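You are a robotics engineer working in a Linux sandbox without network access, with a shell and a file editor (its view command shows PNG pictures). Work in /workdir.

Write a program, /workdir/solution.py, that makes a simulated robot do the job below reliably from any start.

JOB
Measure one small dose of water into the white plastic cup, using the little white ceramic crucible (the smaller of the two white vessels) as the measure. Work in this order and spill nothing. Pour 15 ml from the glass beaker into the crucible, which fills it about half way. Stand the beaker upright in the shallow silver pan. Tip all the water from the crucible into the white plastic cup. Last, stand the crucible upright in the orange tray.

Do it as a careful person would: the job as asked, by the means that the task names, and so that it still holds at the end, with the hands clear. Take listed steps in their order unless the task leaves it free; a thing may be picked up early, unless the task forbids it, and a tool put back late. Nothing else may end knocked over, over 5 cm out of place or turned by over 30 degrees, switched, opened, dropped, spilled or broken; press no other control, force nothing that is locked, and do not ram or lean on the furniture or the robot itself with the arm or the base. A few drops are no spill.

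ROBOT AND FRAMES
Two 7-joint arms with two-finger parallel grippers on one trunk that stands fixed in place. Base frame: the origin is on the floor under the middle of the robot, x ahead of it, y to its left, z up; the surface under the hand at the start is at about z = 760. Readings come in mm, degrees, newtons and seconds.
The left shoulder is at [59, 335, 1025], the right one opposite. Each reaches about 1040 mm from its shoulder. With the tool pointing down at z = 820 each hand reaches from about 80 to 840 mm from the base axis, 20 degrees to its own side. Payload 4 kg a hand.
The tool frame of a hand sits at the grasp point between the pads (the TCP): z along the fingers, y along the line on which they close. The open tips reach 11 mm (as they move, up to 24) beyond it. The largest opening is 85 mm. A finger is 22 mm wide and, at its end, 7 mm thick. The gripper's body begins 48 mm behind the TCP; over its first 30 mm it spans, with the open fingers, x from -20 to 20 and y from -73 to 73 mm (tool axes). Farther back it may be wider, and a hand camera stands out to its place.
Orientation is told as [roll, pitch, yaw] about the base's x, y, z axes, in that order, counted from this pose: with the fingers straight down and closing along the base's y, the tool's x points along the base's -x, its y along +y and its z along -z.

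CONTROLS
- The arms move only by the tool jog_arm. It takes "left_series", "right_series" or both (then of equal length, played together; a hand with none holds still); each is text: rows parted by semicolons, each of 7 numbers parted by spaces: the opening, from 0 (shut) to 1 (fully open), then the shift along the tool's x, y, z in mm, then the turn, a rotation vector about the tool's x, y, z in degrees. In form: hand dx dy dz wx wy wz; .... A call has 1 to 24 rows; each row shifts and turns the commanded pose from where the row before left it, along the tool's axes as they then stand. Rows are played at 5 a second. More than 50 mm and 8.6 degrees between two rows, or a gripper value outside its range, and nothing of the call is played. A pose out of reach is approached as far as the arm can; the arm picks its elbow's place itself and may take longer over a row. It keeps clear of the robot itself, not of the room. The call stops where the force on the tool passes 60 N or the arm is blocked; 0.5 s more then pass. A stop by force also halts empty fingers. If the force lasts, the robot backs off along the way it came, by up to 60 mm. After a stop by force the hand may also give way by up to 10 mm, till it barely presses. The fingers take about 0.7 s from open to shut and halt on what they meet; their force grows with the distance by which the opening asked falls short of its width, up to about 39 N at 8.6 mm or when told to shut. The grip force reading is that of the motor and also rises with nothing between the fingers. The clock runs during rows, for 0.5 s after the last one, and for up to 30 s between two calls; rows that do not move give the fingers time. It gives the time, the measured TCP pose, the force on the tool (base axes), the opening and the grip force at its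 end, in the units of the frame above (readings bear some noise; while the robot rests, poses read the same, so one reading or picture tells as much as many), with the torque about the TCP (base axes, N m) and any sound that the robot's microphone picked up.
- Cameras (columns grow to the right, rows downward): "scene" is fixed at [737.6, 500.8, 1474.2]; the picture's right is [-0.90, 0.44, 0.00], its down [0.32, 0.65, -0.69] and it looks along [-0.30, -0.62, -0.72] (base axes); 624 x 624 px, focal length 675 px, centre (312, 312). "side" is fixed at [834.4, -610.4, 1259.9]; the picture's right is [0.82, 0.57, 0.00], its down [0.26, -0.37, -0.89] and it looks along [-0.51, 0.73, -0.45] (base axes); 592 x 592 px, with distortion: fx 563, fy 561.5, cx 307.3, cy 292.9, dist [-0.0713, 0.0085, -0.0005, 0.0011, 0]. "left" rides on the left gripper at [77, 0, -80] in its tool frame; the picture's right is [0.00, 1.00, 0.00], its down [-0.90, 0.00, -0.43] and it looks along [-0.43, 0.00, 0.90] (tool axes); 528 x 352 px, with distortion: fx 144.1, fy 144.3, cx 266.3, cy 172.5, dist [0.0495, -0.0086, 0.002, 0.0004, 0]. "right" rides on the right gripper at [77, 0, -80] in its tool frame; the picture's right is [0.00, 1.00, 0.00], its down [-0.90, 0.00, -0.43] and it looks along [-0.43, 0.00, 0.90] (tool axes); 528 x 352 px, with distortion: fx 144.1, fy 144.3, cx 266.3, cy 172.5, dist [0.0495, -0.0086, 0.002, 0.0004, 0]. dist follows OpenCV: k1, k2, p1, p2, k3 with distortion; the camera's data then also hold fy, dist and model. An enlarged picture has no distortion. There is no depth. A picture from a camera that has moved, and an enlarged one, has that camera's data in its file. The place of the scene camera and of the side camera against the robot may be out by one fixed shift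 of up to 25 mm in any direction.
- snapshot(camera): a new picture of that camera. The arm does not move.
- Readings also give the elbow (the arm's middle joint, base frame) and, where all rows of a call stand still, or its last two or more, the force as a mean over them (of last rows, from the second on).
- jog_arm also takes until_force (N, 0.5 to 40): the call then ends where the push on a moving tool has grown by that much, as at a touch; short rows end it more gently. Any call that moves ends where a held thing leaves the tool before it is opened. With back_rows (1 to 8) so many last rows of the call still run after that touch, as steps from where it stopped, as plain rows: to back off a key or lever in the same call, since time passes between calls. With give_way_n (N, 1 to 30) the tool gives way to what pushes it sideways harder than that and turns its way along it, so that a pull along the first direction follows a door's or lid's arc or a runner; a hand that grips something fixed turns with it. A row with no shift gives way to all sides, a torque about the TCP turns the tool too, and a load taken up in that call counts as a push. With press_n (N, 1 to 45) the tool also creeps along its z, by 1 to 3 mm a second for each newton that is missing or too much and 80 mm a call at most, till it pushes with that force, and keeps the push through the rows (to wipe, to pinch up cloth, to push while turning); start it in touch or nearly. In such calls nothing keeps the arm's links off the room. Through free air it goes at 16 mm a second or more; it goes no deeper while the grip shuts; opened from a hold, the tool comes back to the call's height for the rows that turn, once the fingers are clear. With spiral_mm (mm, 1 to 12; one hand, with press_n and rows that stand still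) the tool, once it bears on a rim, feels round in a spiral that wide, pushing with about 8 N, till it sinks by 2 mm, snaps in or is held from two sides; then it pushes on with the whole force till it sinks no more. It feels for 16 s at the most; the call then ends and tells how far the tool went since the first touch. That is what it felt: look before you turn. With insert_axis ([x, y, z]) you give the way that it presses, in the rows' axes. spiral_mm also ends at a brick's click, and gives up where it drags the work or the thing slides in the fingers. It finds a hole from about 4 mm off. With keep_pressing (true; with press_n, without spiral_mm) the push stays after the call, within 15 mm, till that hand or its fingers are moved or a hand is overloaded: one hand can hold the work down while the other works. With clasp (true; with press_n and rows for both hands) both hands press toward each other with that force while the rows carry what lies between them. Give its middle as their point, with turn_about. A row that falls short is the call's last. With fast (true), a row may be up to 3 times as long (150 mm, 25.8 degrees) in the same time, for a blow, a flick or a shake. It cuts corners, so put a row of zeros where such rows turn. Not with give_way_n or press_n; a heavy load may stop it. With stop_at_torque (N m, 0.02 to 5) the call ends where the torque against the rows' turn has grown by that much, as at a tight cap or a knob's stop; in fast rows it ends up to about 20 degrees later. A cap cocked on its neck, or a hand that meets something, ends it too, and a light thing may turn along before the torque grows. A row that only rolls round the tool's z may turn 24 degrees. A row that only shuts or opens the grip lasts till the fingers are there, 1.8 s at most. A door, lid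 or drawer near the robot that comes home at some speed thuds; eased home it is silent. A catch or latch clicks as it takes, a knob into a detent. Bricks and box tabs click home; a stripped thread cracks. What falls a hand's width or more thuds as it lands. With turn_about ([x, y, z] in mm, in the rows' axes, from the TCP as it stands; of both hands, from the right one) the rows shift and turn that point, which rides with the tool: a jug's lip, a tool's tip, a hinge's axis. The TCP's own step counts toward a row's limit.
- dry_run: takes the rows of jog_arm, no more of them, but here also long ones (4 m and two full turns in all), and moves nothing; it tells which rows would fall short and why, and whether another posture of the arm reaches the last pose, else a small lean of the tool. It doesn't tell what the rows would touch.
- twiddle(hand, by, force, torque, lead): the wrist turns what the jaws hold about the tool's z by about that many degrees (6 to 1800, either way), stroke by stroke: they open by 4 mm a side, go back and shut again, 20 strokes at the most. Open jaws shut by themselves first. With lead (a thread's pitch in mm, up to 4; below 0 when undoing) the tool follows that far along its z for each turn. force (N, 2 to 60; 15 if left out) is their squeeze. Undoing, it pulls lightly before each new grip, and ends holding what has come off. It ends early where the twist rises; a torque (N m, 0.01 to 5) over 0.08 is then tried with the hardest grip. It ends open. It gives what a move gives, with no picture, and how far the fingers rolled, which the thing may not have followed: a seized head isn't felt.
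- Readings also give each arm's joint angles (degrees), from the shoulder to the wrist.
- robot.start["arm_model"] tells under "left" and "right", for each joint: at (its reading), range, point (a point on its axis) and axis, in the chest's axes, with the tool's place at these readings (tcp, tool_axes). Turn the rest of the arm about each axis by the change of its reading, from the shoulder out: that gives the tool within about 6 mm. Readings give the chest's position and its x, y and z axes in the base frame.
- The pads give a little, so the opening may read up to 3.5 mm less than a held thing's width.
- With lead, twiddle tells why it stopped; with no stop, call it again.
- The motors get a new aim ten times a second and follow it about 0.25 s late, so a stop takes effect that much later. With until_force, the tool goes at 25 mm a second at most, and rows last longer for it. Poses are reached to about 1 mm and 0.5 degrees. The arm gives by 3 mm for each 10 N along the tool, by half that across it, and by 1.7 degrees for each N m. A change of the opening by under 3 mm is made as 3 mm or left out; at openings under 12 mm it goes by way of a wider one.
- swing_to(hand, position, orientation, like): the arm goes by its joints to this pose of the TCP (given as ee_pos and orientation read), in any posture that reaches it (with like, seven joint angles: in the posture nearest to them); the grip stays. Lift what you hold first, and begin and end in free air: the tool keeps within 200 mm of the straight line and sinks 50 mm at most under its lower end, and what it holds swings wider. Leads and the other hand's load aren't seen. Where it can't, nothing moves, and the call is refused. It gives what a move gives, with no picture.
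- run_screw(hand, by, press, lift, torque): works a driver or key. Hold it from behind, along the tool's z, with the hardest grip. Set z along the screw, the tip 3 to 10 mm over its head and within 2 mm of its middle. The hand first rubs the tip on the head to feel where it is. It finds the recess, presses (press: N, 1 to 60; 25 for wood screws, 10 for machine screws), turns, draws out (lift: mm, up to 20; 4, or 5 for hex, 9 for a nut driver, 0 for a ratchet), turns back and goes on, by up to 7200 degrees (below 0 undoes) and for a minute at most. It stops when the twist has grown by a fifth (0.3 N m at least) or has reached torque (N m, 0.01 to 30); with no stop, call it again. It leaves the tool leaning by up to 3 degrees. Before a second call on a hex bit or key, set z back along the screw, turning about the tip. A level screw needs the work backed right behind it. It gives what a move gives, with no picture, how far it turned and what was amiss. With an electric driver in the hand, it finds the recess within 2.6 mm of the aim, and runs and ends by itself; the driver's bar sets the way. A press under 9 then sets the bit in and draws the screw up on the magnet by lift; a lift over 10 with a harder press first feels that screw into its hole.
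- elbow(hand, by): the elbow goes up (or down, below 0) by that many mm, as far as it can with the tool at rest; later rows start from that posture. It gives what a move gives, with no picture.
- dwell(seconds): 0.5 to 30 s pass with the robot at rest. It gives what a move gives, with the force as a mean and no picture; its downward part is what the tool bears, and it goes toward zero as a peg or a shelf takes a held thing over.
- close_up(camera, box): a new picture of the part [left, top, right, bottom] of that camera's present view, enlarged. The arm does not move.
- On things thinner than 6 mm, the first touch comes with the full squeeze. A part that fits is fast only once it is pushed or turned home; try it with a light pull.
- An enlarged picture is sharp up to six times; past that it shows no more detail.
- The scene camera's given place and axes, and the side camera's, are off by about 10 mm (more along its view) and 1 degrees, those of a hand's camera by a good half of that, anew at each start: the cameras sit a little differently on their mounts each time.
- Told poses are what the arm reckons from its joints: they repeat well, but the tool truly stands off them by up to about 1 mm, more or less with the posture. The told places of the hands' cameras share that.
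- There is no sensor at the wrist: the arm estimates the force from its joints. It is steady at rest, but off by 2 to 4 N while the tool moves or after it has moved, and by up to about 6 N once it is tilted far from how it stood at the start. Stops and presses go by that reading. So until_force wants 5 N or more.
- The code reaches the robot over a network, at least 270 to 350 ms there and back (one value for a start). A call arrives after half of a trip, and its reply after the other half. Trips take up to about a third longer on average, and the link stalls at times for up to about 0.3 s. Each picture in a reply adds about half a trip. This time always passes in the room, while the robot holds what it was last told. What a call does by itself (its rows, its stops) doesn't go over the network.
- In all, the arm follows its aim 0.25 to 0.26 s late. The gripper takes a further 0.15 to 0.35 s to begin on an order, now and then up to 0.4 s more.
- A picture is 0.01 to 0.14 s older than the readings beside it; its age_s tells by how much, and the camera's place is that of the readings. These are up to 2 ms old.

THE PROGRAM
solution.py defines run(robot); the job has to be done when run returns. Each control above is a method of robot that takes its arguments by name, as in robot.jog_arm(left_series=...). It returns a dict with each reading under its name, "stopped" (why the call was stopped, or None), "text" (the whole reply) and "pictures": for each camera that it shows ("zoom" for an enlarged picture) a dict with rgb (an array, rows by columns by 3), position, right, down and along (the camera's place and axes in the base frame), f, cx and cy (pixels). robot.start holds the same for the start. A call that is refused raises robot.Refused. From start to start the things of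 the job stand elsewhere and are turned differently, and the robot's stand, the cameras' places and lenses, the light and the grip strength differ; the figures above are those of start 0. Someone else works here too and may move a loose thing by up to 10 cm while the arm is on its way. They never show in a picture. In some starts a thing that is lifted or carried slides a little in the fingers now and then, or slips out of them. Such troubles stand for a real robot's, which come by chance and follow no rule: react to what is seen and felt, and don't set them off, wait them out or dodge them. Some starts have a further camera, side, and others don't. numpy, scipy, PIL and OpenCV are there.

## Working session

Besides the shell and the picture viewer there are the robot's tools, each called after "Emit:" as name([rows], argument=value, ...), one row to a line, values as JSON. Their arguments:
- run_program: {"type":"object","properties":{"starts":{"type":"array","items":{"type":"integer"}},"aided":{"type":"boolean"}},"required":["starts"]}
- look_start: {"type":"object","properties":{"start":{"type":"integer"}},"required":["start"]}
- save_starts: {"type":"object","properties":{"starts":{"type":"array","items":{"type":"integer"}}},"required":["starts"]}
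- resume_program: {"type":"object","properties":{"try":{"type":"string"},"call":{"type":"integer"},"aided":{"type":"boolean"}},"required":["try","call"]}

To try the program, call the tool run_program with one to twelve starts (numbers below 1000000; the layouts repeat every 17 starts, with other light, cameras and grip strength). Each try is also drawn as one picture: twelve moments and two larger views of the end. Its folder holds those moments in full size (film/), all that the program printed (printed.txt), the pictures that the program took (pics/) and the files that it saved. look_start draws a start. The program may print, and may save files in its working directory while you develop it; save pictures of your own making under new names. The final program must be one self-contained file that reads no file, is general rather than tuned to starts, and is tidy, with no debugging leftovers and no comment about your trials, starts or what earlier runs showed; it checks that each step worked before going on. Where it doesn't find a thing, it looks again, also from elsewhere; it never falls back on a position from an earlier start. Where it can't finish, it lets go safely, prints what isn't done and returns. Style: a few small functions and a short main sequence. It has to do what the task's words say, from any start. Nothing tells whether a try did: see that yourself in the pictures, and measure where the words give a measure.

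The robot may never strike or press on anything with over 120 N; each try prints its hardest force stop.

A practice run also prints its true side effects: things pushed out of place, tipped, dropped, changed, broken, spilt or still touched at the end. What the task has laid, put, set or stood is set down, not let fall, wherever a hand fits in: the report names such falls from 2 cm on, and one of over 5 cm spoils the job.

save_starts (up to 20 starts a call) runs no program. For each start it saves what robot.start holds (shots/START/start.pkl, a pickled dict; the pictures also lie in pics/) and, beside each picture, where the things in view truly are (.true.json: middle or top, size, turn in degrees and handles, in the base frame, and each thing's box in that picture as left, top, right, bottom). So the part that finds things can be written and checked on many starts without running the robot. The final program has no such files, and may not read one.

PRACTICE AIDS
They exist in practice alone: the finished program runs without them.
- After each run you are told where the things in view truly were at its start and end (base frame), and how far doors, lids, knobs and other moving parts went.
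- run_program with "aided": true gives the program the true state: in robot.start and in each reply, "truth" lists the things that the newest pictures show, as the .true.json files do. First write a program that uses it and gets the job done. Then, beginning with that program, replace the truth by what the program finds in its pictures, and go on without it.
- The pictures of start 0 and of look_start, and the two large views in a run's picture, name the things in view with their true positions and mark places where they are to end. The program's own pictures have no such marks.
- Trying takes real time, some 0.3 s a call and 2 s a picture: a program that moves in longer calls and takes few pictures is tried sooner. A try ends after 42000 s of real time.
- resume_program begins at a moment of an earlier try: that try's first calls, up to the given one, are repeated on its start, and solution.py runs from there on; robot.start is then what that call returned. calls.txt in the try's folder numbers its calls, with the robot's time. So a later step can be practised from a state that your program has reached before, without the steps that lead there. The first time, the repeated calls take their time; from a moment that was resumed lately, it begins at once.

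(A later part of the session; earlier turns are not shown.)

View /tmp/a.png

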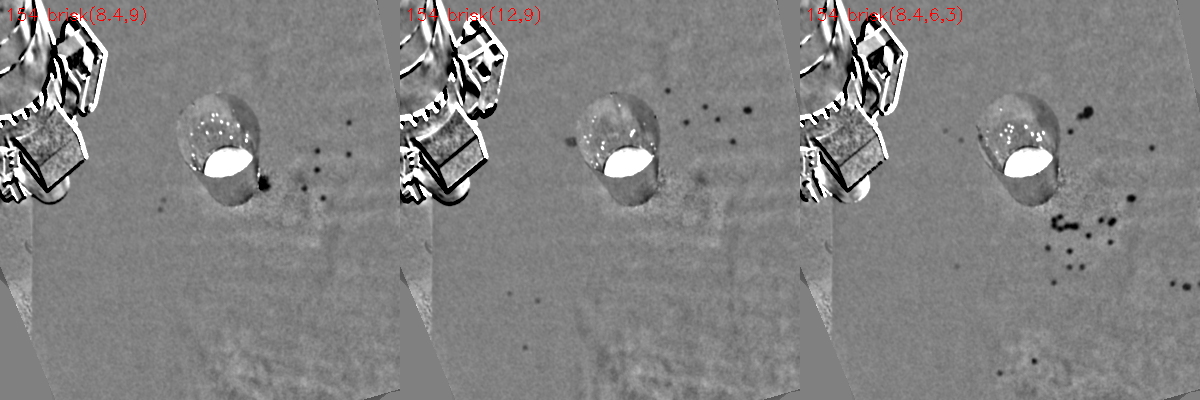

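```bash
cd /workdir; for s in 152 153 154 155 156 157 158 159 160 161 162 164; do echo -n "$s:$(grep 'measure_out CONTENT' runs/025_start$s/ev.txt | tail -n +2 | awk '{printf "%s>",$5}') "; done; echo; echo == 156; grep "stand\|put_down" runs/025_start156/ev.txt | grep -v "beaker\| pan" | head -9 | cut -c1-140; echo == 162; grep " pan \|RAISE\|STOPPED" runs/025_start162/ev.txt | cut -c1-110;  grep "take\|measure_out" runs/025_start162/log.txt | sed -n 1,16p | cut -c1-72
```

```text
152:14.4> 153:13.1>14.8> 154:13.0>14.3> 155:13.7>14.6> 156:14.0> 157:12.4>15.0> 158:13.6>14.8> 159:14.7> 160:14.5> 161:14.7> 162:13.2>14.9> 164:14.5> 
== 156
116 232 stand/touch_down touch 2.0 stopped in row 16 (left hand): the force on the tool changed by as much as was asked; the commanded pose 
170 369 stand sight l tray OK sc 0.80 [699.2 167.7] err [2.2 0.7] dz 0.0 
171 369 stand grip crucible sc 0.38 slide [-0.3  0.   6. ] tw 0 L44.9 w 38.8 err [ 2.1 -0.1  6.4] tilt 0/0 
174 375 stand grip crucible sc 0.37 slide [-0.1  0.   7.4] tw 0 L44.9 w 38.8 err [ 1.4 -0.7  6.4] tilt 0/0 
177 382 stand/touch_down touch 7.6 stopped in row 12 (left hand): the force on the tool changed by as much as was asked; the commanded pose 
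180 389 stand/find sight l tray OK sc 0.87 [699.3 167.3] err [2.3 0.3] dz 0.0 
180 389 stand RAISE Slipped the crucible does not go into the tray
184 398 put_down/touch_down touch 7.7 stopped in row 13 (left hand): the force on the tool changed by as much as was asked; the commanded po
218 453 stand sight l tray OK sc 0.82 [699.1 167.7] err [2.1 0.7] dz 0.0 
== 162
13 27 survey sight l pan OK sc 0.57 [684.4 -48.1] err [-7.6  4.9] dz -10.2 
19 37 survey sight l pan OK sc 0.28 [666.3 -38.7] err [-25.7  14.3] dz -2.4 
25 44 survey sight l pan no sc 0.22 [666.3 -38.7] err [-25.7  14.3]  
37 66 survey sight r pan OK sc 0.52 [682.4 -55.3] err [-9.6 -2.3] dz -11.4 
43 75 survey sight r pan OK sc 0.40 [679.6 -59.3] err [-12.4  -6.3] dz -3.9 
50 83 survey sight r pan no sc 0.21 [679.6 -59.3] err [-12.4  -6.3]  
69 140 take RAISE Moved the spout points another way
124 240 stand sight r pan OK sc 0.63 [693.6 -56. ] err [ 1.6 -3. ] dz -6.6 
137 263 stand/find sight r pan OK sc 0.32 [696.6 -56.2] err [ 4.6 -3.2] dz -0.3 
184 401 stand RAISE Slipped the crucible has slid too far
66 135.6 take jog_arm right [399.8, -149.7, 909.8] [0.1, 4.7, -135.0] [-
67 137.3 take jog_arm right [389.7, -211.9, 910.8] [-0.2, 9.9, -124.1] [
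68 140.1 take jog_arm right [490.3, -275.2, 909.7] [0.0, 29.7, -80.9] [-
73 150.4 take jog_arm right [490.4, -275.7, 909.3] [0.0, 29.7, -80.9] [-
74 154.2 take jog_arm right [390.0, -219.8, 910.7] [0.0, 22.1, -11.3] [-
75 156.2 take jog_arm right [513.2, -238.6, 909.8] [-0.2, 19.9, 5.9] [-1
77 158.1 take jog_arm right [513.4, -236.7, 898.5] [0.3, 19.7, 5.9] [-19
79 160.0 take jog_arm right [510.8, -237.1, 893.6] [-0.2, 20.3, 6.3] [-1
80 164.2 take jog_arm right [487.5, -238.8, 828.7] [0.0, 20.0, 5.9] [-21
82 167.2 take jog_arm right [487.7, -238.6, 828.7] [0.1, 19.9, 5.9] [-21
83 168.4 take jog_arm right [487.7, -238.7, 828.7] [0.0, 19.9, 5.8] [-22
85 171.0 take jog_arm right [486.6, -238.7, 841.1] [-0.1, 19.9, 5.8] [-2
89 177.1 measure_out jog_arm right [486.7, -238.8, 848.8] [-0.1, 20.0, 5
90 180.9 measure_out jog_arm right [465.3, -213.7, 848.9] [0.2, 19.9, -4
91 184.8 measure_out jog_arm right [445.8, -189.6, 848.6] [0.1, 19.7, -9
94 188.7 measure_out jog_arm right [447.8, -141.9, 899.0] [-2.6, -4.8, -
```

```bash
cd /workdir; ls dev dev/parts; cat dev/parts/60_job.py
```

```text
dev:
E.pkl
G.pkl
__pycache__
be.py
be2.py
bench.py
build.sh
c132.py
cal1.py
cmp.py
coarse.py
coarse2.py
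collect.py
d130.py
d2.py
data.py
desk.py
diag.py
ed1.py
ed10.py
ed2.py
ed3.py
ed4.py
ed5.py
ed6.py
ed7.py
ed8.py
ed9.py
g103.py
g103b.py
geo.py
harness.py
ik.py
inh.py
inh2.py
loss.py
loss2.py
lvl.py
lvl2.py
lvl3.py
lvl4.py
lvl5.py
lvl6.py
lvl7.py
lvl8.py
mv.py
mv2.py
null1.py
null2.py
ov.py
ov2.py
ov3.py
parts
parts_020
parts_023
piv.py
piv10.py
piv2.py
piv3.py
piv4.py
piv5.py
piv6.py
piv7.py
piv8.py
piv9.py
plan2.py
plan3.py
plan4.py
plan5.py
plandiag.py
plandiag2.py
plantest.py
pourx.py
pourx2.py
pri.py
prof.py
prof2.py
prof3.py
prof4.py
pt2.py
queue.txt
results.txt
rigcfg.py
ring2.py
room.py
sat.py
sheet.py
show.py
sol.py
sol_old.py
spout.py
stub_harness.py
sub.py
tipcfg.py
tipqueue.txt
tiprig.py
tipview.py
tray.py
tray2.py
tri.py
tw.py
vis.py
vis2.py
vis3.py
vis4.py
vis5.py
vis6.py
wet.py
wetcup.py
x.py
yield.py

dev/parts:
10_base.py
20_arm.py
30_vision.py
40_plan.py
50_look.py
60_job.py
def rise(arm):
    """Brings the hand aloft from wherever it is, and what it holds upright."""
    if arm.grip:
        arm.go(at_height(arm.pose, ALOFT), mm=14)
        arm.go(np.r_[arm.pose[:4], arm.grip.lean, 0])
    elif arm.pose[2] < ALOFT - 5:
        arm.go(backed_off(arm.pose, min(75, ALOFT - arm.pose[2])), mm=15)
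        arm.go(at_height(arm.pose, ALOFT))


def touch_down(arm, down, margin):
    """Lowers the vessel by feel from the margin over the pose. Gives how much higher it came to stand."""
    arm.go(at_height(down, max(arm.pose[2], down[2])), at_height(down, min(arm.pose[2], down[2] + margin)))
    arm.glide(at_height(down, down[2] - 2 - margin / 2), mm=margin / 8, until_force=6)
    return arm.pose[2] - down[2]


def free_spot(vessel, near, room, area=((430, -260), (780, 260))):
    """The place on the desk nearest to a point that lies this far from the other things."""
    points = np.r_[[vessel.top], grid(*area, 5, TABLE).reshape(-1, 3)]
    lack = np.maximum(room - np.min([other.outside(points) for other in vessel.others], 0), 0)
    return Thing("spot", xy=points[np.argmin(5 * lack + np.linalg.norm(points[:, :2] - near[:2], axis=1)), :2])


def put_down(arm):
    """Stands whatever is still in the hand on the nearest free spot, and leaves it."""
    grip, vessel = arm.grip, arm.grip.thing
    spot = free_spot(vessel, arm.position, 60)
    arm.set_fingers(0)
    if arm.read("gripper_width") > vessel.radius:
        if np.linalg.norm(arm.position[:2] - spot.xy) > 15 or abs(arm.pose[4] - grip.lean) > 5:
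            rise(arm)
            arm.go(*at_height(begin(arm, [Step(place_paths, spot)])[0][:3], ALOFT))
        touch_down(arm, grip.above(arm.position[:2], 0, arm.pose[3]), 45)
        arm.set_fingers(vessel.gape)
    arm.grip, vessel.xy, vessel.foot = None, arm.position[:2], 0.0
    rise(arm)


def take(arm, vessel, path, grip):
    """Grasps the vessel and lifts it off the desk, looking at each stage."""
    heading = path[-1][3]
    arm.set_fingers(vessel.gape)
    arm.go(*path[:2])
    confirm(arm, vessel)
    if vessel.spout:
        heading += wrap(vessel.heading - heading)
    if abs(heading - path[-1][3]) > 12:
        raise Moved("the spout points another way")
    arm.go(backed_off(grip.above(vessel.xy, vessel.foot, heading), 75))
    confirm(arm, vessel)
    held = grip.above(vessel.xy, vessel.foot, heading)
    arm.go(backed_off(held, 70))
    if not arm.glide(held, mm=8, until_force=10):
        raise Moved(f"something is in the way to the {vessel.name}")
    confirm(arm, vessel, shift=4)
    arm.set_fingers(0)
    arm.grip, grip.lean, vessel.spout_votes, vessel.depths = grip, arm.pose[4], 0, [vessel.depth]
    for height in (0, LOW):
        arm.glide(at_height(held, held[2] + height), mm=5)
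        depth, clear = water_depth(vessel, *check_grip(arm))
        vessel.depths += [depth] * int(clear / 0.02)


def hover(arm, target, path):
    """Carries the vessel till its lip is over the target, beginning to tip it. Gives the heading."""
    heading = path[2][3]
    arm.go(*path[:2])
    confirm(arm, target)
    check_swing(arm)
    arm.go(at_height(tilted(arm.grip, target, heading, tilts(arm.grip.thing)[0]), CARRIED))
    check_swing(arm)
    return heading


def poise(arm, target, heading, shift):
    """Tips the vessel not quite enough to run, and sees to its grip and its aim."""
    for tilt, check in zip(tilts(arm.grip.thing), (check_swing, check_grip)):
        arm.go(tilted(arm.grip, target, heading, tilt), mm=12, degrees=3)
        check(arm)
    confirm(arm, target, shift)
    arm.go(tilted(arm.grip, target, heading, tilt), mm=5)


def content(crucible, view, rim, axes=np.eye(3)):
    """The water that shows in the crucible, in ml."""
    depth, clear = water_depth(crucible, view, rim, axes)
    return CRUCIBLE_VOLUME - crucible.room(depth) if clear > 0.03 else 0.0


def gauge(arm, crucible, heading):
    """The crucible's water, read with the beaker tipped so little that the camera looks well into it."""
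    tilt = min(tilts(arm.grip.thing)[1], arm.grip.lean + 15)
    arm.go(tilted(arm.grip, crucible, heading, tilt), mm=12, degrees=3)
    return content(crucible, *confirm(arm, crucible, shift=8))


def head_for(volume, rows):
    """How far beyond the onset of the flow the beaker tips, on average, to pour the volume in so many rows."""
    return (volume / 0.43 / (rows + 0.6)) ** (2 / 3) + 0.09 * volume


def burst(arm, crucible, heading, top):
    """Tips the beaker briskly to the first of these tilts, through the others, and briskly back."""
    waiting = tilts(arm.grip.thing)[1]
    series = [*np.arange(top[0], waiting, -3)[:0:-1], *top, *np.arange(top[-1], waiting, -4)[1:], waiting]
    arm.play([tilted(arm.grip, crucible, heading, tilt) for tilt in series])
    arm.robot.dwell(seconds=1)


def measure_out(arm, crucible, path, grip):
    """Pours the dose in short, even bursts, since a dribble sprays. What each gave corrects the next."""
    beaker, heading, onset = grip.thing, hover(arm, crucible, path), 3.5
    volume = gauge(arm, crucible, heading)
    for _ in range(7):
        if volume > DOSE - 1.3:
            break
        poise(arm, crucible, heading, shift=3)
        wanted = min(DOSE - volume, 12.5)
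        rows = 1 + int(wanted / 2.6)
        middle = beaker.brim + onset + head_for(wanted, rows)
        burst(arm, crucible, heading, middle + 0.063 * wanted * np.linspace(-1, 1, rows + 1))
        seen = gauge(arm, crucible, heading)
        gained = wanted if volume and not seen else max(seen - volume, 0)       # never pour on blindly
        onset += min(head_for(wanted, rows) - head_for(gained, rows), 2)
        if gained and not volume:
            onset -= 0.4        # a wet lip runs sooner
        beaker.depths = [beaker.depth + gained / beaker.room(1)]
        volume += gained
    print(f"{volume:.1f} ml are in the crucible")
    if volume <= DOSE - 1.3:
        raise Trouble("the crucible does not fill")
    arm.go(tilted(grip, crucible, heading, tilts(beaker)[0]), path[-1], mm=12, degrees=3)


def tip_out(arm, cup, path, grip):
    """Empties the crucible into the cup."""
    crucible, heading = grip.thing, hover(arm, cup, path)
    for _ in range(3):
        poise(arm, cup, heading, shift=6)
        curve = [tilted(grip, cup, heading, tilt) for tilt in tilts(crucible)[1:]]
        arm.glide(*curve[1:], mm=12, degrees=5)
        arm.robot.dwell(seconds=3)
        arm.glide(*curve[::-1], mm=12, degrees=7)
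        if content(crucible, *check_grip(arm)) < 1:
            return arm.go(path[-1])
    raise Trouble("the crucible does not empty")


def stand(arm, base, path, grip):
    """Stands the held vessel on the base, lets go, and sees that it is there."""
    vessel, lookout = grip.thing, at_height(path[1], ALOFT)
    arm.go(*path[:2])
    if base.height:
        confirm(arm, base)
    check_swing(arm)
    down = grip.above(base.xy, base.floor, path[3][3])
    arm.go(at_height(down, CARRIED), at_height(down, down[2] + 35))
    check_swing(arm)
    if touch_down(arm, grip.above(base.xy, base.floor, path[3][3]), 14) > 6:
        arm.go(at_height(down, ALOFT), lookout, mm=14)
        find(arm, base)
        moved = np.linalg.norm(grip.above(base.xy, base.floor, path[3][3]) - down) > 5
        raise (Moved if moved else Slipped)(f"the {vessel.name} does not go into the {base.name}")
    arm.set_fingers(vessel.gape)
    arm.grip, vessel.xy, vessel.foot = None, base.xy, base.floor
    rise(arm)
    find(arm, vessel)
    if base.height:
        arm.go(lookout)
        find(arm, base)
        if base.outside(vessel.top) > 0:
            vessel.foot = 0.0
            raise Moved(f"the {vessel.name} is not in the {base.name}")


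def handle(arm, vessel, steps):
    """Takes the vessel and does what steps it can with it, striking off each. Ends parked, with an empty hand."""
    grasp = Step(grasp_paths, vessel, take)
    travel(arm, READY)
    for _ in range(12):
        step = steps[0] if arm.grip else grasp
        try:
            path, grip = begin(arm, steps if arm.grip else [grasp, *steps])
            step.tried.append(path[2])
            step.action(arm, step.target, path, grip)
        except NoWay as trouble:
            print(f"Thinking again: {trouble}")
            break
        except Moved as trouble:
            print(f"Looking again: {trouble}")
            rise(arm)
            find(arm, step.target)
        except Slipped as trouble:
            print(f"Taking it afresh: {trouble}")
            put_down(arm)
            find(arm, vessel)
        else:
            if step is not grasp:
                steps.pop(0)
        if not steps:
            break
    if arm.grip:
        put_down(arm)
        find(arm, vessel)
    travel(arm, READY)
    park(arm)


def fitter_arm(arms, vessel, steps):
    """The arm that has the safer way through the steps, and its leeway. Carries low if there is room."""
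    for vessel.lift in (LOW, ALOFT - TABLE - vessel.height + vessel.hold):
        courses = [best_course(arm, [Step(free_paths, READY * arm.mirror), Step(grasp_paths, vessel), *steps])
                   for arm in arms]
        arm, course = min(zip(arms, courses), key=lambda pair: pair[1].cost)
        if course.leeway > 0:
            break
    return arm, course.leeway


def work(arms, vessel, steps):
    """Has the steps done, if need be by both arms in turn, or with the crucible brought nearer first."""
    for _ in range(3):
        (arm, leeway), target = fitter_arm(arms, vessel, steps), steps[0].target
        if leeway < 0 and target.name == "crucible":
            nearer = [Step(place_paths, free_spot(target, [480, -60], 100, ((440, -150), (560, 50))), stand)]
            handle(fitter_arm(arms, target, nearer)[0], target, nearer)
            arm = fitter_arm(arms, vessel, steps)[0]
        handle(arm, vessel, steps)
        if not steps:
            return
    raise Trouble(f"the {vessel.name} gives too much trouble")


def run(robot):
    tray = Thing("tray", 3, 24, 2, floor=4, half=(53.5, 33.5))
    beaker = Thing("beaker", 34.5, 95, 1.7, spout=3.7, bore=33, hold=27, depths=[40])
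    pan = Thing("pan", 44.3, 15, 0.7, floor=4)
    cup = Thing("cup", 31.6, 61, 0.8)
    crucible = Thing("crucible", 20.15, 40, 1.4, bore=17.95, taper=0.115, hold=9, depths=[11])
    things = [tray, beaker, pan, cup, crucible]
    for thing in things:
        thing.others = [other for other in things if other is not thing]
    arms = [Arm(robot, side, things) for side in ("left", "right")]
    with_beaker = [Step(pour_paths, crucible, measure_out, "pour the dose into the crucible"),
                   Step(place_paths, pan, stand, "stand the beaker in the pan")]
    with_crucible = [Step(pour_paths, cup, tip_out, "tip the water into the cup"),
                     Step(place_paths, tray, stand, "stand the crucible in the tray")]
    try:
        survey(arms)
        work(arms, beaker, with_beaker)
        work(arms, crucible, with_crucible)
    except Exception as trouble:        # whatever went wrong, the hands are emptied safely
        print(f"Stopped: {trouble}. Not done:", "; ".join(step.words for step in with_beaker + with_crucible))
        for arm in arms:
            with suppress(Trouble, robot.Refused):
                put_down(arm) if arm.grip else rise(arm)
```

```bash
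cd /workdir; cat dev/parts/10_base.py dev/parts/20_arm.py
```

```text
"""Measure 15 ml of water into the plastic cup, with the crucible as the measure.

Units are mm, ml and degrees. A pose is [x, y, z, heading, lean, bank]: the hand's camera is on the
side of the compass heading, the fingers lean that way from straight down, and the bank raises one
finger over the other. A vessel is held with its pouring side toward the camera, so lessening the
lean tips it.
"""
from contextlib import suppress
from dataclasses import dataclass, field, replace
from itertools import product
from typing import Callable

import cv2
import numpy as np
from scipy.optimize import least_squares
from scipy.signal import fftconvolve
from scipy.spatial.transform import Rotation

DOSE = 15.0
CRUCIBLE_VOLUME = 26.3
TABLE = 760.0
UP = np.array([0.0, 0.0, 1.0])
ALOFT = 910.0           # height at which the fingers, and what they hold, pass over everything
LOW = 14.0              # over the desk: a vessel that slips from here stays standing
CARRIED = -1.0          # in place of a height: that at which the held vessel is carried, all the way there
REST = np.array([330, 420, 1000, 0, 0, 0])      # of the left hand; the right hand's poses are mirrored
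REST_JOINTS = [-25, 0, -5, 115, 0, 64, 19]
READY = np.array([400, 150, ALOFT, -45, 5, 0])
WORK_AREA = (300, -370), (870, 380)
TOUR = np.array([[490, 130, ALOFT, 0, 30, 0], [390, 140, ALOFT, -85, 15, 0], [380, 140, 950, -165, 0, 0]])
ANGLES = np.arange(0, 360, 3.0)
AROUND = np.stack([np.cos(np.radians(ANGLES)), np.sin(np.radians(ANGLES)), 0 * ANGLES], 1)
FAINT = 0.012           # change of log brightness, per cell of a grid, that begins to count as an edge
SURE = 0.25             # the score from which a rim counts as found
FAR = 3000.0
KEYBOARD_EDGE, KEYBOARD_TOP = -315.0, 790.0
KEEP_OUT = np.array([   # boxes as two corners, with room for where the robot stands
    [[-FAR, -FAR, 0], [FAR, FAR, TABLE - 8]],       # desk
    [[860, -FAR, 0], [FAR, FAR, FAR]],              # wall
    [[485, -540, 1280], [FAR, 170, FAR]],           # wall cabinet
    [[730, -FAR, 0], [FAR, -365, 1095]],            # monitor
    [[430, -FAR, 0], [FAR, KEYBOARD_EDGE, KEYBOARD_TOP]],
    [[250, 690, 0], [FAR, FAR, 1250]],              # instruments on the bench
    [[-FAR, -FAR, 0], [160, FAR, 880]],             # the robot's beam
    [[-60, -50, 0], [50, 50, FAR]]])                # the robot's mast


class Trouble(Exception):
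    """A step did not work."""


class Moved(Trouble):
    """The thing that the arm was heading for is not where it was last seen."""


class NoWay(Trouble):
    """The arm cannot do the steps safely."""


class Slipped(Trouble):
    """The vessel does not sit well in the hand."""


@dataclass(eq=False)
class Thing:
    """An open vessel: its shape, and what was last seen of it."""
    name: str
    radius: float = 0.0         # of the rim's middle line, or of the tray's corners
    height: float = 0.0
    wall: float = 0.0           # width of the rim
    floor: float = 0.0          # height of the surface inside
    spout: float = 0.0          # how far it juts out
    half: tuple = (0.0, 0.0)    # half lengths of the straight sides
    bore: float = 0.0           # inner radius at the rim
    taper: float = 0.0          # how much that shrinks with each mm of depth
    hold: float = 0.0           # how far below the rim the fingers take it
    lift: float = LOW           # how high over the bare desk it is carried
    others: list = field(default_factory=list)
    xy: np.ndarray = None
    foot: float = 0.0           # height of what it stands on
    heading: float = 0.0        # of the spout or of the long side
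    spout_votes: np.ndarray = 0
    depths: list = field(default_factory=list)      # of its water below the rim: a wary guess, then readings

    @property
    def top(self):
        return np.r_[self.xy, TABLE + self.foot + self.height]

    @property
    def gape(self):
        """How far the fingers open to take it or to let it go."""
        return min(85, 2 * self.radius + 17)

    @property
    def depth(self):
        """How far its water lies below the rim."""
        return np.median(self.depths)

    @property
    def brim(self):
        """The tilt at which the water reaches the lip."""
        return np.degrees(np.arctan2(self.depth, self.radius + self.spout))

    def room(self, depth):
        """The volume from the rim down to this depth."""
        narrow = self.bore - self.taper * depth
        return np.pi * depth * (self.bore ** 2 + self.bore * narrow + narrow ** 2) / 3000

    def outline(self, angles, spout_at):
        """The rim's radius at these angles; plain if it is not known where the spout is."""
        return self.radius + (0 * angles if spout_at is None else
                              self.spout * np.exp(-(wrap(angles - spout_at) / 13) ** 2))

    def outside(self, points):
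        """How far outside the rim the points lie, seen from above."""
        offset = points - self.top
        x, y = (abs(offset @ flat(self.heading + turn)) - half for turn, half in zip((0, 90), self.half))
        return np.hypot(np.maximum(x, 0), np.maximum(y, 0)) + np.minimum(np.maximum(x, y), 0) - self.radius

    def distance(self, points):
        """From the points to the wall."""
        return np.hypot(np.maximum(abs(self.outside(points)) - self.wall / 2, 0),
                        np.maximum(points[..., 2] - self.top[2], 0))


@dataclass
class Grip:
    """How a vessel sits in the hand."""
    thing: Thing
    lean: float                 # the hand's lean at which the vessel is upright
    rim: np.ndarray             # the middle of its rim, in tool axes
    twist: float = 0.0          # how far its spout is turned away from the heading

    @property
    def up(self):
        """The vessel's axis, in tool axes."""
        return upright_axes(self.lean)[:, 2]

    def pose(self, rim, heading, tilt=0.0):
        """The pose that puts the middle of the rim at this point, with the vessel tipped toward its spout."""
        tip = Rotation.from_rotvec(tilt * flat(heading + self.twist + 90), degrees=True)
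        axes = tip.as_matrix() @ tool_axes(np.array([heading, self.lean, 0]))
        return np.r_[rim - axes @ self.rim, tool_angles(axes, heading)]

    def above(self, xy, height, heading):
        """The pose that holds the vessel upright with its foot this high over the table."""
        return self.pose(np.r_[xy, TABLE + height + self.thing.height], heading)

    def carried(self, poses):
        """The poses at the vessel's carrying height, which rises in ramps over whatever stands near."""
        vessel, foot = self.thing, TABLE + self.thing.lift
        tops = [(other.top[2], other.outside(poses[..., :3])) for other in vessel.others]
        for top, distance in [*tops, (KEYBOARD_TOP, poses[..., 1] - KEYBOARD_EDGE)]:
            foot = np.maximum(foot, top + 22 - 2.5 * np.maximum(distance - vessel.radius - 13, 0))
        return at_height(poses, foot + vessel.height - self.rim @ self.up)


def flat(heading):
    angle = np.radians(heading)
    return np.stack([np.cos(angle), np.sin(angle), 0 * angle], -1)


def bearing(vector):
    return np.degrees(np.arctan2(vector[1], vector[0]))


def wrap(angle):
    return (angle + 180) % 360 - 180


def cos_sin(angle):
    return np.cos(np.radians(angle)), np.sin(np.radians(angle))


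def tool_axes(pose):
    """The tool's axes, as columns, for poses that end in heading, lean and bank."""
    ahead, (cos, sin), (level, bank) = flat(pose[..., -3]), cos_sin(pose[..., -2:-1]), cos_sin(pose[..., -1:])
    up = level * UP + bank * flat(pose[..., -3] + 90)
    x, z = cos * ahead + sin * up, sin * ahead - cos * up
    return np.stack([x, np.cross(z, x), z], -1)


def tool_angles(axes, near):
    """Heading, lean and bank of these axes; the heading within half a turn of the one given."""
    x, y, z = axes.T
    return np.r_[near + wrap(bearing(y) + 90 - near), np.degrees([np.arctan2(x[2], -z[2]), np.arcsin(y[2])])]


def upright_axes(lean):
    """In tool axes, those of a vessel that is upright at this lean."""
    return np.swapaxes(tool_axes(np.multiply.outer(lean, [0, 1, 0])), -1, -2)


def backed_off(pose, distance):
    return pose - np.r_[tool_axes(pose)[:, 2] * distance, 0, 0, 0]


def at_height(pose, z):
    return np.where(np.arange(6) == 2, np.expand_dims(z, -1), pose)


def stations(begin, end, spacing, grip):
    """Poses along the way from one pose to another, about so far apart."""
    settle = grip.carried if np.all(end[..., 2] == CARRIED) else np.array
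    return settle(np.linspace(begin, end, int(np.max(abs(settle(end) - begin) / spacing)) + 2))


class Arm:
    """One arm: its readings, its moves, and a model to rehearse them on."""

    def __init__(self, robot, side, things):
        self.robot, self.side, self.things, self.reading = robot, side, things, robot.start
        self.model = {key: np.array(value) for key, value in robot.start["arm_model"][side].items()}
        self.chest = np.array(robot.start["chest position"])
        self.mirror = np.array([1, 1 if side == "left" else -1] * 3)
        self.heading = -180.0 * self.mirror[3]
        self.opening, self.grip = 1.0, None
        self.lens = robot.start["pictures"][side]
        self.mount = self.axes.T @ (self.lens["position"] - self.position)
        self.mount_axes = self.axes.T @ np.stack([self.lens[k] for k in ("right", "down", "along")], 1)
        self.mount_error = np.zeros(6)
        bench = [[170, bench_edge(View(robot.start["pictures"]["left"])), 0], [FAR, FAR, 905]]
        other_arm = np.sort([[-FAR, -200, 0], [340, -FAR, FAR]] * self.mirror[:3], 0)
        self.keep_out = np.array([*KEEP_OUT, bench, other_arm])

    def read(self, name):
        return np.array(self.reading[f"{self.side}_{name}"])

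    @property
    def position(self):
        return self.read("ee_pos")

    @property
    def axes(self):
        turn = Rotation.from_euler("xyz", self.read("orientation"), degrees=True)
        return turn.as_matrix() * [-1, 1, -1]

    @property
    def pose(self):
        return np.r_[self.position, tool_angles(self.axes, self.heading)]

    def play(self, poses, **options):
        """One row for each pose, in one call. Tells whether the last pose was reached."""
        position, axes, rows = self.position, self.axes, []
        for pose in poses:
            turn = Rotation.from_matrix(axes.T @ tool_axes(pose)).as_rotvec(degrees=True)
            rows.append(" ".join(f"{v:.3f}" for v in [self.opening, *(pose[:3] - position) @ axes, *turn]))
            position, axes = pose[:3], tool_axes(pose)
        self.reading = self.robot.jog_arm(**{f"{self.side}_series": ";".join(rows)}, **options)
        self.heading = min((pose[3] for pose in poses), key=lambda h: abs(wrap(h - self.pose[3])))
        if self.grip and "left the tool" in str(self.reading["stopped"]):
            raise Slipped(f"the {self.grip.thing.name} has left the hand")
        return not self.reading["stopped"] and np.abs(self.pose - poses[-1]).max() < 4

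    def glide(self, *poses, mm=None, degrees=None, **options):
        """Passes through the poses, easing in and out, at most so far in a row."""
        mm, degrees = mm or (22 if self.grip else 40), degrees or (6 if self.grip else 8)
        path = np.array([self.pose, *poses])
        steps = np.diff(path, axis=0)
        rows = np.maximum(np.linalg.norm(steps[:, :3], axis=1) / mm, np.linalg.norm(steps[:, 3:], axis=1) / degrees)
        marks = np.r_[0, np.cumsum(rows + 1e-6)]
        calls = int(marks[-1] // 14.5) + 1
        ease = np.linspace(0, 1, int(1.5 * marks[-1] / calls) + 3)[1:]
        for call in range(calls):
            times = (call + ease ** 2 * (3 - 2 * ease)) * marks[-1] / calls
            if not self.play(np.stack([np.interp(times, marks, column) for column in path.T], 1), **options):
                return False
        return True

    def go(self, *poses, **options):
        """Goes to each pose in turn."""
        for pose in poses:
            if not any(self.glide(*stations(self.pose, pose, 5, self.grip), **options) for _ in range(2)):
                raise Trouble(f"the {self.side} arm did not get to {np.round(pose)}")

    def set_fingers(self, width):
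        self.opening = min(1.0, width / 85)
        self.reading = self.robot.jog_arm(**{f"{self.side}_series": f"{self.opening:.3f} 0 0 0 0 0 0;" * 3
                                             + f"{self.opening:.3f} 0 0 0 0 0 0"})

    def swing(self, *postures):
        """Goes through these joint angles while the hand stays."""
        position, orientation = self.position.tolist(), self.read("orientation").tolist()
        for joints in postures:
            self.reading = self.robot.swing_to(hand=self.side, position=position, orientation=orientation,
                                               like=np.ravel(joints).tolist())

    def snapshot(self):
        return View(self.robot.snapshot(camera=self.side)["pictures"][self.side], self.mount_error)

    def close_up(self, centre, radius, axes=np.eye(3)):
        """An enlarged view of a disc in the plane of the axes; None if that is out of sight."""
        lens = dict(self.lens, position=self.position + self.axes @ self.mount)
        lens["right"], lens["down"], lens["along"] = (self.axes @ self.mount_axes).T
        pixels = View(lens, self.mount_error).pixels(centre + radius * AROUND @ axes.T)
        size = np.array(lens["rgb"].shape[1::-1])
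        low, high = np.clip([pixels.min(0), pixels.max(0)], 0, size).astype(int)
        if np.any(high - low < 0.6 * np.ptp(pixels, axis=0)) or np.any(high - low < 12):
            return None
        reply = self.robot.close_up(camera=self.side, box=[*low.tolist(), *high.tolist()])
        return View(reply["pictures"]["zoom"], self.mount_error)

    def chain(self, joints):
        """For rows of joint angles: TCP, tool axes, and a point on and direction of each joint."""
        turn, shift, points, axes = np.eye(3)[None], self.chest[None], [], []
        for point, axis, angle in zip(self.model["point"], self.model["axis"], (joints - self.model["at"]).T):
            cos, sin = cos_sin(angle[:, None, None])
            spin = cos * np.eye(3) + sin * np.cross(np.eye(3), axis) + (1 - cos) * np.outer(axis, axis)
            joint = turn @ point + shift
            turn = turn @ spin
            shift = joint - turn @ point
            points.append(turn @ point + shift)
            axes.append(turn @ axis)
        return (turn @ self.model["tcp"] + shift, turn @ self.model["tool_axes"].T,
                np.stack(points, 1), np.stack(axes, 1))

    def follow(self, joints, poses, swivel=0.0):
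        """The least change of the joints toward the poses that also swivels the elbow by so much."""
        tcp, tool, points, axes = self.chain(joints)
        jacobian = np.concatenate([np.cross(axes, tcp[:, None] - points) / 300, axes], 2)
        turn = np.cross(tool, tool_axes(poses), axis=1).sum(2) / 2
        miss = np.c_[(poses[:, :3] - tcp) / 300, turn]
        across = jacobian.transpose(0, 2, 1)
        inverse = np.linalg.solve(across @ jacobian + 1e-4 * np.eye(6), across)
        change = np.degrees(np.einsum("nkj,nk->nj", inverse, miss))
        if np.any(swivel):
            idle = np.linalg.svd(across)[2][:, -1]
            line = points[:, 5] - points[:, 1]
            rate = np.einsum("nj,njk,nk->n", idle[:, :3], axes[:, :3], line) / np.linalg.norm(line, axis=1)
            change += idle * (swivel * rate / (rate ** 2 + 0.01))[:, None]
        return joints + np.clip(change, -30, 30)

    def swivelled(self, joints, poses, angles):
        """The postures on the way as the elbow swivels round the line from shoulder to wrist."""
        for _ in range(int(np.abs(angles).max() // 10)):
            step = np.clip(angles, -10, 10)
            joints, angles = self.follow(self.follow(joints, poses, step), poses), angles - step
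            yield joints

    def leeway(self, joints, poses, things, width, load):
        """Roughly in mm, how far each posture is from a collision, a joint's limit or falling short."""
        tcp, tool, points, _ = self.chain(joints)
        hand = np.array([[x, y * side, z, radius] for side in (-1, 1) for x, y, z, radius in (
            (0, width / 2 + 3, 8, 9), (0, width / 2 + 7, -15, 13), (0, width / 4 + 28, -55, 24), (68, 22, -165, 30))]
            + [[0, 0, z, 45] for z in (-100, -165, -235)] + [[-48, 0, -110, 28], [*self.mount - [0, 0, 10], 26]])
        hand_points = tcp[:, None] + hand[:, :3] @ tool.transpose(0, 2, 1)
        share = np.array([0, 0.25, 0.5, 0.75, 1])[:, None]
        links = np.concatenate([points[:, 3:4] * (1 - share) + points[:, 5:6] * share,
                                points[:, 3:4] * 0.7 + points[:, 1:2] * 0.3], 1)
        body, radii = np.concatenate([hand_points, links], 1), np.r_[hand[:, 3], [52] * 6]
        gaps = [np.linalg.norm(np.maximum(low - body, 0) + np.maximum(body - high, 0), axis=2) - radii
                for low, high in self.keep_out]
        gaps += [thing.distance(hand_points) - hand[:, 3] for thing in things]
        if load:
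            spots, radius, obstacles = load
            gaps += [thing.distance(tcp[:, None] + spots @ tool.transpose(0, 2, 1)) - radius for thing in obstacles]
        low, high = self.model["range"].T
        gaps += [1.5 * (np.minimum(joints - low, high - joints) - 3), 0.7 * (joints[:, 3:4] - 18)]
        return np.concatenate(gaps, 1).min(1) - 5 * np.maximum(np.linalg.norm(poses[:, :3] - tcp, axis=1) - 4, 0)

    def rehearse(self, joints, swivels, paths, grip, load):
        """Simulates paths, each after a swivel of the elbow: end pose and joints, least leeway, effort."""
        poses, least, effort = paths[:, 0], np.inf, np.abs(swivels) * 2
        things, width = (grip.thing.others, grip.thing.gape) if grip else (self.things, 85)
        for joints in self.swivelled(joints, poses, swivels):
            pass
        for end in paths.transpose(1, 0, 2)[1:]:
            way, carried = stations(poses, end, [45, 45, 25, 18, 10, 10], grip), end[0, 2] == CARRIED
            for last, poses in zip(way, way[1:]):
                before, joints = joints, self.follow(self.follow(joints, poses), poses)
                effort = effort + np.abs(joints - before).max(1)
                if carried:     # the longer and the higher, the more a slip would harm
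                    foot = poses[:, 2] - TABLE - grip.thing.height + grip.thing.hold
                    effort += np.linalg.norm(poses - last, axis=1) * np.minimum(foot, 60) / 40
                least = np.minimum(least, self.leeway(joints, poses, things, width, None if carried else load))
        return poses, joints, least, effort
```

```bash
cd /workdir; cat dev/parts/40_plan.py dev/parts/50_look.py
```

```text
@dataclass
class Step:
    """A step of the job: the ways in which the arm could do it, and what to do along the chosen one."""
    paths: Callable
    target: object
    action: Callable = None
    words: str = ""
    tried: list = field(default_factory=list)

    def options(self, pose, grip):
        """Each path, its grip and its drawback, which grows if it has been tried time and again."""
        for path, then, drawback in self.paths(self.target, pose, grip):
            tries = sum(np.all(abs(path[2] - earlier)[3:5] < [20, 5]) for earlier in self.tried)
            yield np.array([pose, *path]), then, drawback + max(tries - 1, 0) / 2


@dataclass
class Course:
    """A rehearsed way through one or more steps."""
    pose: np.ndarray
    joints: np.ndarray
    grip: Grip
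    cost: float = 0.0
    leeway: float = np.inf
    legs: list = field(default_factory=list)        # (swivel of the elbow, path, grip) for each step


def headings(pose, step=15):
    """Headings that the wrist may be able to turn to."""
    return pose[3] + np.arange(-270, 271, step)


def between(pose, end, share):
    """A waypoint in front of the wall cabinet, with a share of the turn done."""
    x, y = (pose[:2] + end[:2]) / 2
    return np.r_[min(x, 390), np.clip(y, -220, 220), ALOFT, pose[3:] + share * (end - pose)[3:]]


def short_of(grip, target, heading):
    """The pose aloft from which the target shows beyond the fingers and what they hold."""
    lean = grip.lean if grip else 30
    return np.r_[target.xy - (60 + 1.5 * lean) * flat(heading)[:2], ALOFT, heading, lean, 0]


def tilts(vessel):
    """Those on the way to pouring: carried, waiting, and on to the steepest."""
    steep = (vessel.brim, vessel.brim + 12) if vessel.spout else (50, 80, 110)
    return vessel.brim / 2, max(vessel.brim - 9, vessel.brim / 2), *steep


def tilted(grip, target, heading, tilt):
    """The pose that has the held vessel's lip over the target, as low as is safe."""
    vessel, ahead, (cos, sin) = grip.thing, flat(heading + grip.twist), cos_sin(tilt)
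    reach = vessel.radius + vessel.wall / 2 + vessel.spout
    if vessel.spout:
        height = max(3 + vessel.height * cos - vessel.spout * sin, target.height + 12) + 1.5 * max(0, 38 - tilt)
        beyond = -1
    else:
        height = target.height + max(5 + vessel.height * cos - 8 * sin, 10)
        beyond = 5      # so that what clings to the outside also drips into the target
    lip = np.r_[target.xy, TABLE + height] + beyond * ahead
    return grip.pose(lip - reach * (cos * ahead - sin * UP), heading, tilt)


def free_paths(end, pose, grip):
    """To a pose, with whatever is held kept upright."""
    end = np.r_[end[:4], grip.lean, 0] if grip else end
    for share in (0.1, 0.5, 0.9):
        yield [between(pose, end, share), end], grip, abs(share - 0.5) / 100


def look_paths(thing, pose, grip):
    """To where the thing is in view."""
    for heading in headings(pose, 30):
        yield from free_paths(short_of(grip, thing, heading), pose, grip)


def grasp_paths(vessel, pose, _):
    """Over the vessel, down beside it, and in along the fingers."""
    turns = vessel.heading + np.array([-360, 0, 360]) if vessel.spout else headings(pose, 20)
    leans = (30, 40, 20, 10, 0) if vessel.spout else (45, 35, 55)
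    for heading, lean, share in product(turns, leans, (0.2, 0.8)):
        grip = Grip(vessel, lean, vessel.hold * upright_axes(lean)[:, 2])
        held = grip.above(vessel.xy, vessel.foot, heading)
        near = backed_off(held, 75)
        over = at_height(near, ALOFT)
        if abs(heading - pose[3]) < 330:
            yield [between(pose, over, share), over, near, held], grip, abs(lean - leans[0]) / 100


def pour_paths(target, pose, grip):
    """Across upright, round to a heading while beginning to tip, down, over, and back."""
    for heading, swing in product(headings(pose), (-70, 0, 70)):
        curve = [tilted(grip, target, heading, tilt) for tilt in tilts(grip.thing)]
        way = at_height(np.array([pose, short_of(grip, target, heading + swing), curve[0]]), CARRIED)
        yield [*way, *curve, curve[0], way[2]], grip, abs(swing) / 1000


def place_paths(target, pose, grip):
    """Upright, across to where the target is in view, over it, down, and out."""
    for heading, swing in product(headings(pose), (-70, 0, 70)):
        upright, down = np.r_[pose[:3], pose[3] + swing, grip.lean, 0], grip.above(target.xy, target.floor, heading)
        way, out = at_height(np.array([upright, short_of(grip, target, heading), down]), CARRIED), backed_off(down, 75)
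        yield [*way, down, out, at_height(out, ALOFT)], grip, abs(swing) / 1000


def rehearse_step(arm, courses, step):
    """Extends each course by each path. Keeps the best few for each way of holding the vessel."""
    swivels = (0, -20, 20) if courses[0].grip else (0, -20, 20, -40, 40, -70, 70)
    trials = [(course, swivel, *option) for course in courses
              for option in step.options(course.pose, course.grip) for swivel in swivels]
    before, swivels, paths, grips, drawbacks = zip(*trials)
    load = None
    if courses[0].grip:
        vessel = grips[0].thing
        spots = [grip.rim - np.linspace(0.2, 0.85, 3)[:, None] * vessel.height * grip.up for grip in grips]
        load = np.array(spots), vessel.radius + 4, [thing for thing in vessel.others if thing is not step.target]
    poses, joints, leeway, effort = arm.rehearse(
        np.array([course.joints for course in before]), np.array(swivels), np.array(paths), grips[0], load)
    costs = np.exp(-np.maximum(leeway, -5) / 12) + np.maximum(-leeway, 0) / 2 + effort / 2500 + drawbacks
    longer = [Course(poses[i], joints[i], grips[i], course.cost + costs[i], min(course.leeway, leeway[i]),
                     course.legs + [(swivels[i], paths[i][1:], grips[i])]) for i, course in enumerate(before)]
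    kept = {}
    for course in sorted(longer, key=lambda course: course.cost):
        kind = kept.setdefault(course.grip and course.grip.lean, [])
        if len(kind) < 3 and all(abs(course.pose[3] - other.pose[3]) > 40 for other in kind):
            kind.append(course)
    best = sorted((course for kind in kept.values() for course in kind), key=lambda course: course.cost)
    return [course for course in best if course.cost < best[0].cost + 3][:8]


def best_course(arm, steps):
    """The safest way through the steps from where the arm is."""
    courses = [Course(arm.pose, arm.read("joint angles"), arm.grip)]
    for step in steps:
        courses = rehearse_step(arm, courses, step)
    return courses[0]


def begin(arm, steps):
    """Readies the elbow for the first of the steps. Gives its path and the grip."""
    course = best_course(arm, steps)
    if course.leeway < -10:
        raise NoWay(f"the {arm.side} arm has no clear way")
    swivel, path, grip = course.legs[0]
    arm.swing(*arm.swivelled(arm.read("joint angles")[None], arm.pose[None], np.array([swivel])))
    return path, grip


def travel(arm, end):
    """Goes to a pose, or to where a thing is in view."""
    step = Step(look_paths, end) if isinstance(end, Thing) else Step(free_paths, end * arm.mirror)
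    arm.go(*begin(arm, [step])[0])


def park(arm):
    """Takes the arm out of the way, and unwinds its joints."""
    travel(arm, REST)
    if np.abs(arm.read("joint angles") - REST_JOINTS).max() > 20:
        with suppress(arm.robot.Refused):
            arm.swing(REST_JOINTS)


def fixed_views(robot):
    return [View(robot.snapshot(camera=name)["pictures"][name])
            for name in ("scene", "side") if name in robot.start["pictures"]]


def guess(views, thing, others):
    """Puts the thing where it shows best in all the views, apart from where the others stand."""
    points, votes = grid(*WORK_AREA, 2, TABLE + thing.height), 0
    for view in views:
        votes = votes + cv2.GaussianBlur(cv2.dilate(presence(view, thing, points, 2), disc(19)), (0, 0), 3)
    for other in others:
        votes[other.outside(points) < thing.radius] = -np.inf
    thing.xy, thing.foot, thing.spout_votes = points.reshape(-1, 3)[votes.argmax(), :2], 0.0, 0


def sight(arm, thing, reach, sure=SURE):
    """Measures a standing thing within reach of its last place. Gives the view and the rim, if it shows."""
    view = arm.close_up(thing.top, thing.radius + np.hypot(*thing.half) + 0.8 * reach)
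    if view is None:
        return None
    if thing.name == "tray":
        rim, heading, score = fit_tray(view, thing)
    else:
        (rim, score), heading = fit_rim(view, thing, thing.top, reach, 7 if arm.mount_error.any() else 16), 0
    if score < sure:
        return None
    if thing.spout:
        thing.spout_votes = 0.6 * thing.spout_votes + spout_scores(view, thing, rim)
        heading = ANGLES[thing.spout_votes.argmax()]
    thing.xy, thing.heading = view.onto(rim, thing.top[2])[:2], wrap(heading)
    return view, rim


def calibrate(arm, sightings):
    """Finds how the camera is really mounted, from things seen from several sides."""
    def misses(unknown):
        result = [unknown[:6] / [5, 5, 5, 0.5, 0.5, 0.5], unknown[6:] / 50]
        for thing, view, rim in sightings:
            seen, true = (rim - view.position) @ view.axes, View(view.picture, unknown[:6])
            place = thing.top + np.r_[unknown[6:].reshape(-1, 2)[arm.things.index(thing)], 0]
            ray, distance = (place - true.position) @ true.axes, np.linalg.norm(seen)
            aside, beyond = np.cross(ray, seen) / distance / 0.6, 100 * (np.linalg.norm(ray) / distance - 1)
            result.append(0.3 * aside if thing.name == "tray" else np.r_[aside, beyond])
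        return np.concatenate(result)

    unknown = np.zeros(6 + 2 * len(arm.things))
    for loss in ("soft_l1", "cauchy"):
        unknown = least_squares(misses, unknown, loss=loss).x
    arm.mount_error = unknown[:6]
    for thing, shift in zip(arm.things, unknown[6:].reshape(-1, 2)):
        thing.xy = thing.xy + shift


def survey(arms):
    """Finds all the things, calibrates each hand's camera on them, and has a good look at the spout."""
    robot, things, seen = arms[0].robot, arms[0].things, set()
    views = [View(picture) for picture in robot.start["pictures"].values()]
    for index, thing in enumerate(things):
        guess(views, thing, things[:index])
    for arm in arms:
        arm.go(np.r_[350, arm.position[1:], (TOUR[-1] * arm.mirror)[3:]])
        park(arm)
    views += fixed_views(robot)
    for arm in arms:
        sightings = []
        for pose in TOUR:
            travel(arm, pose)
            views.append(arm.snapshot())
            for index, thing in enumerate(things):
                if thing not in seen:
                    guess(views, thing, {*seen, *things[:index]})
                sighting = sight(arm, thing, 30)
                if sighting:
                    seen.add(thing)
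                    sightings.append((thing, *sighting))
        calibrate(arm, sightings)
        park(arm)
    for thing in things:
        if thing.spout or thing not in seen:
            arm = arms[0] if thing.xy[1] > 0 else arms[1]
            travel(arm, thing)
            find(arm, thing)
            park(arm)


def find(arm, thing):
    """Looks for a thing at its last place and all over the desk, from here and then from elsewhere."""
    others = [other for other in thing.others if not (arm.grip and other is arm.grip.thing)]
    last, views = replace(thing), []
    for lookout in (None, last, thing, READY, thing, TOUR[0], thing, TOUR[1], thing):
        with suppress(Trouble):
            if lookout is not None:
                travel(arm, lookout)
        thing.xy, thing.foot = last.xy, last.foot
        if sight(arm, thing, 20):
            return
        views += [arm.snapshot(), *fixed_views(arm.robot)]
        guess(views, thing, others)
        if sight(arm, thing, 30):
            return
    raise Trouble(f"the {thing.name} is not to be seen")


def confirm(arm, thing, shift=15):
    """Measures a thing again, and makes sure that it stands within the shift of its last place.

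    The closer it has to be, the fainter it may show.
    """
    last = thing.xy
    sighting = sight(arm, thing, 15, SURE * (0.4 + shift / 25))
    if not sighting or np.linalg.norm(thing.xy - last) > shift:
        thing.xy = last
        raise Moved(f"the {thing.name} is not where it was")
    return sighting


def check_grip(arm):
    """Measures where the vessel sits in the hand. Gives the view, its rim and its axes."""
    grip, vessel = arm.grip, arm.grip.thing
    rim, axes = arm.position + arm.axes @ grip.rim, arm.axes @ upright_axes(grip.lean)
    view = arm.close_up(rim, vessel.radius + 12, axes)
    rim, score = fit_rim(view, vessel, rim, 12, 11, axes, grip.twist) if view else (rim, 0)
    if score < 0.8 * SURE or abs(arm.read("gripper_width") - 2 * vessel.radius) > 6:
        raise Slipped(f"the {vessel.name} is slipping out")
    grip.rim = (rim - arm.position) @ arm.axes * [1, 0, 1]
    if vessel.spout:
        turns = grip.twist + wrap(ANGLES - grip.twist)
        grip.twist = turns[np.argmax(spout_scores(view, vessel, rim, axes) - abs(turns - grip.twist) / 200)]
    if np.linalg.norm(grip.rim - vessel.hold * grip.up) > vessel.hold / 3 + 5 or abs(grip.twist) > 20:
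        raise Slipped(f"the {vessel.name} has slid too far")
    return view, rim, axes


def check_swing(arm):
    """Checks the grip, and sees by the water's edge on its back wall whether the beaker has swung in it."""
    grip, swings = arm.grip, np.arange(-9, 9.1, 0.25)
    for doubt in (1.5, 0):
        view, rim, _ = check_grip(arm)
        if not grip.thing.spout:
            return
        signs = water_signs(grip.thing, view, rim, arm.axes @ upright_axes(grip.lean + swings), grip.thing.depth)
        scores = np.nan_to_num(signs[:, abs(ANGLES - 180) <= 60]).mean(1)
        if scores.max() < max(0.045, doubt * scores[abs(swings) <= 1].max()):
            return
        grip.lean += swings[scores.argmax()]
```

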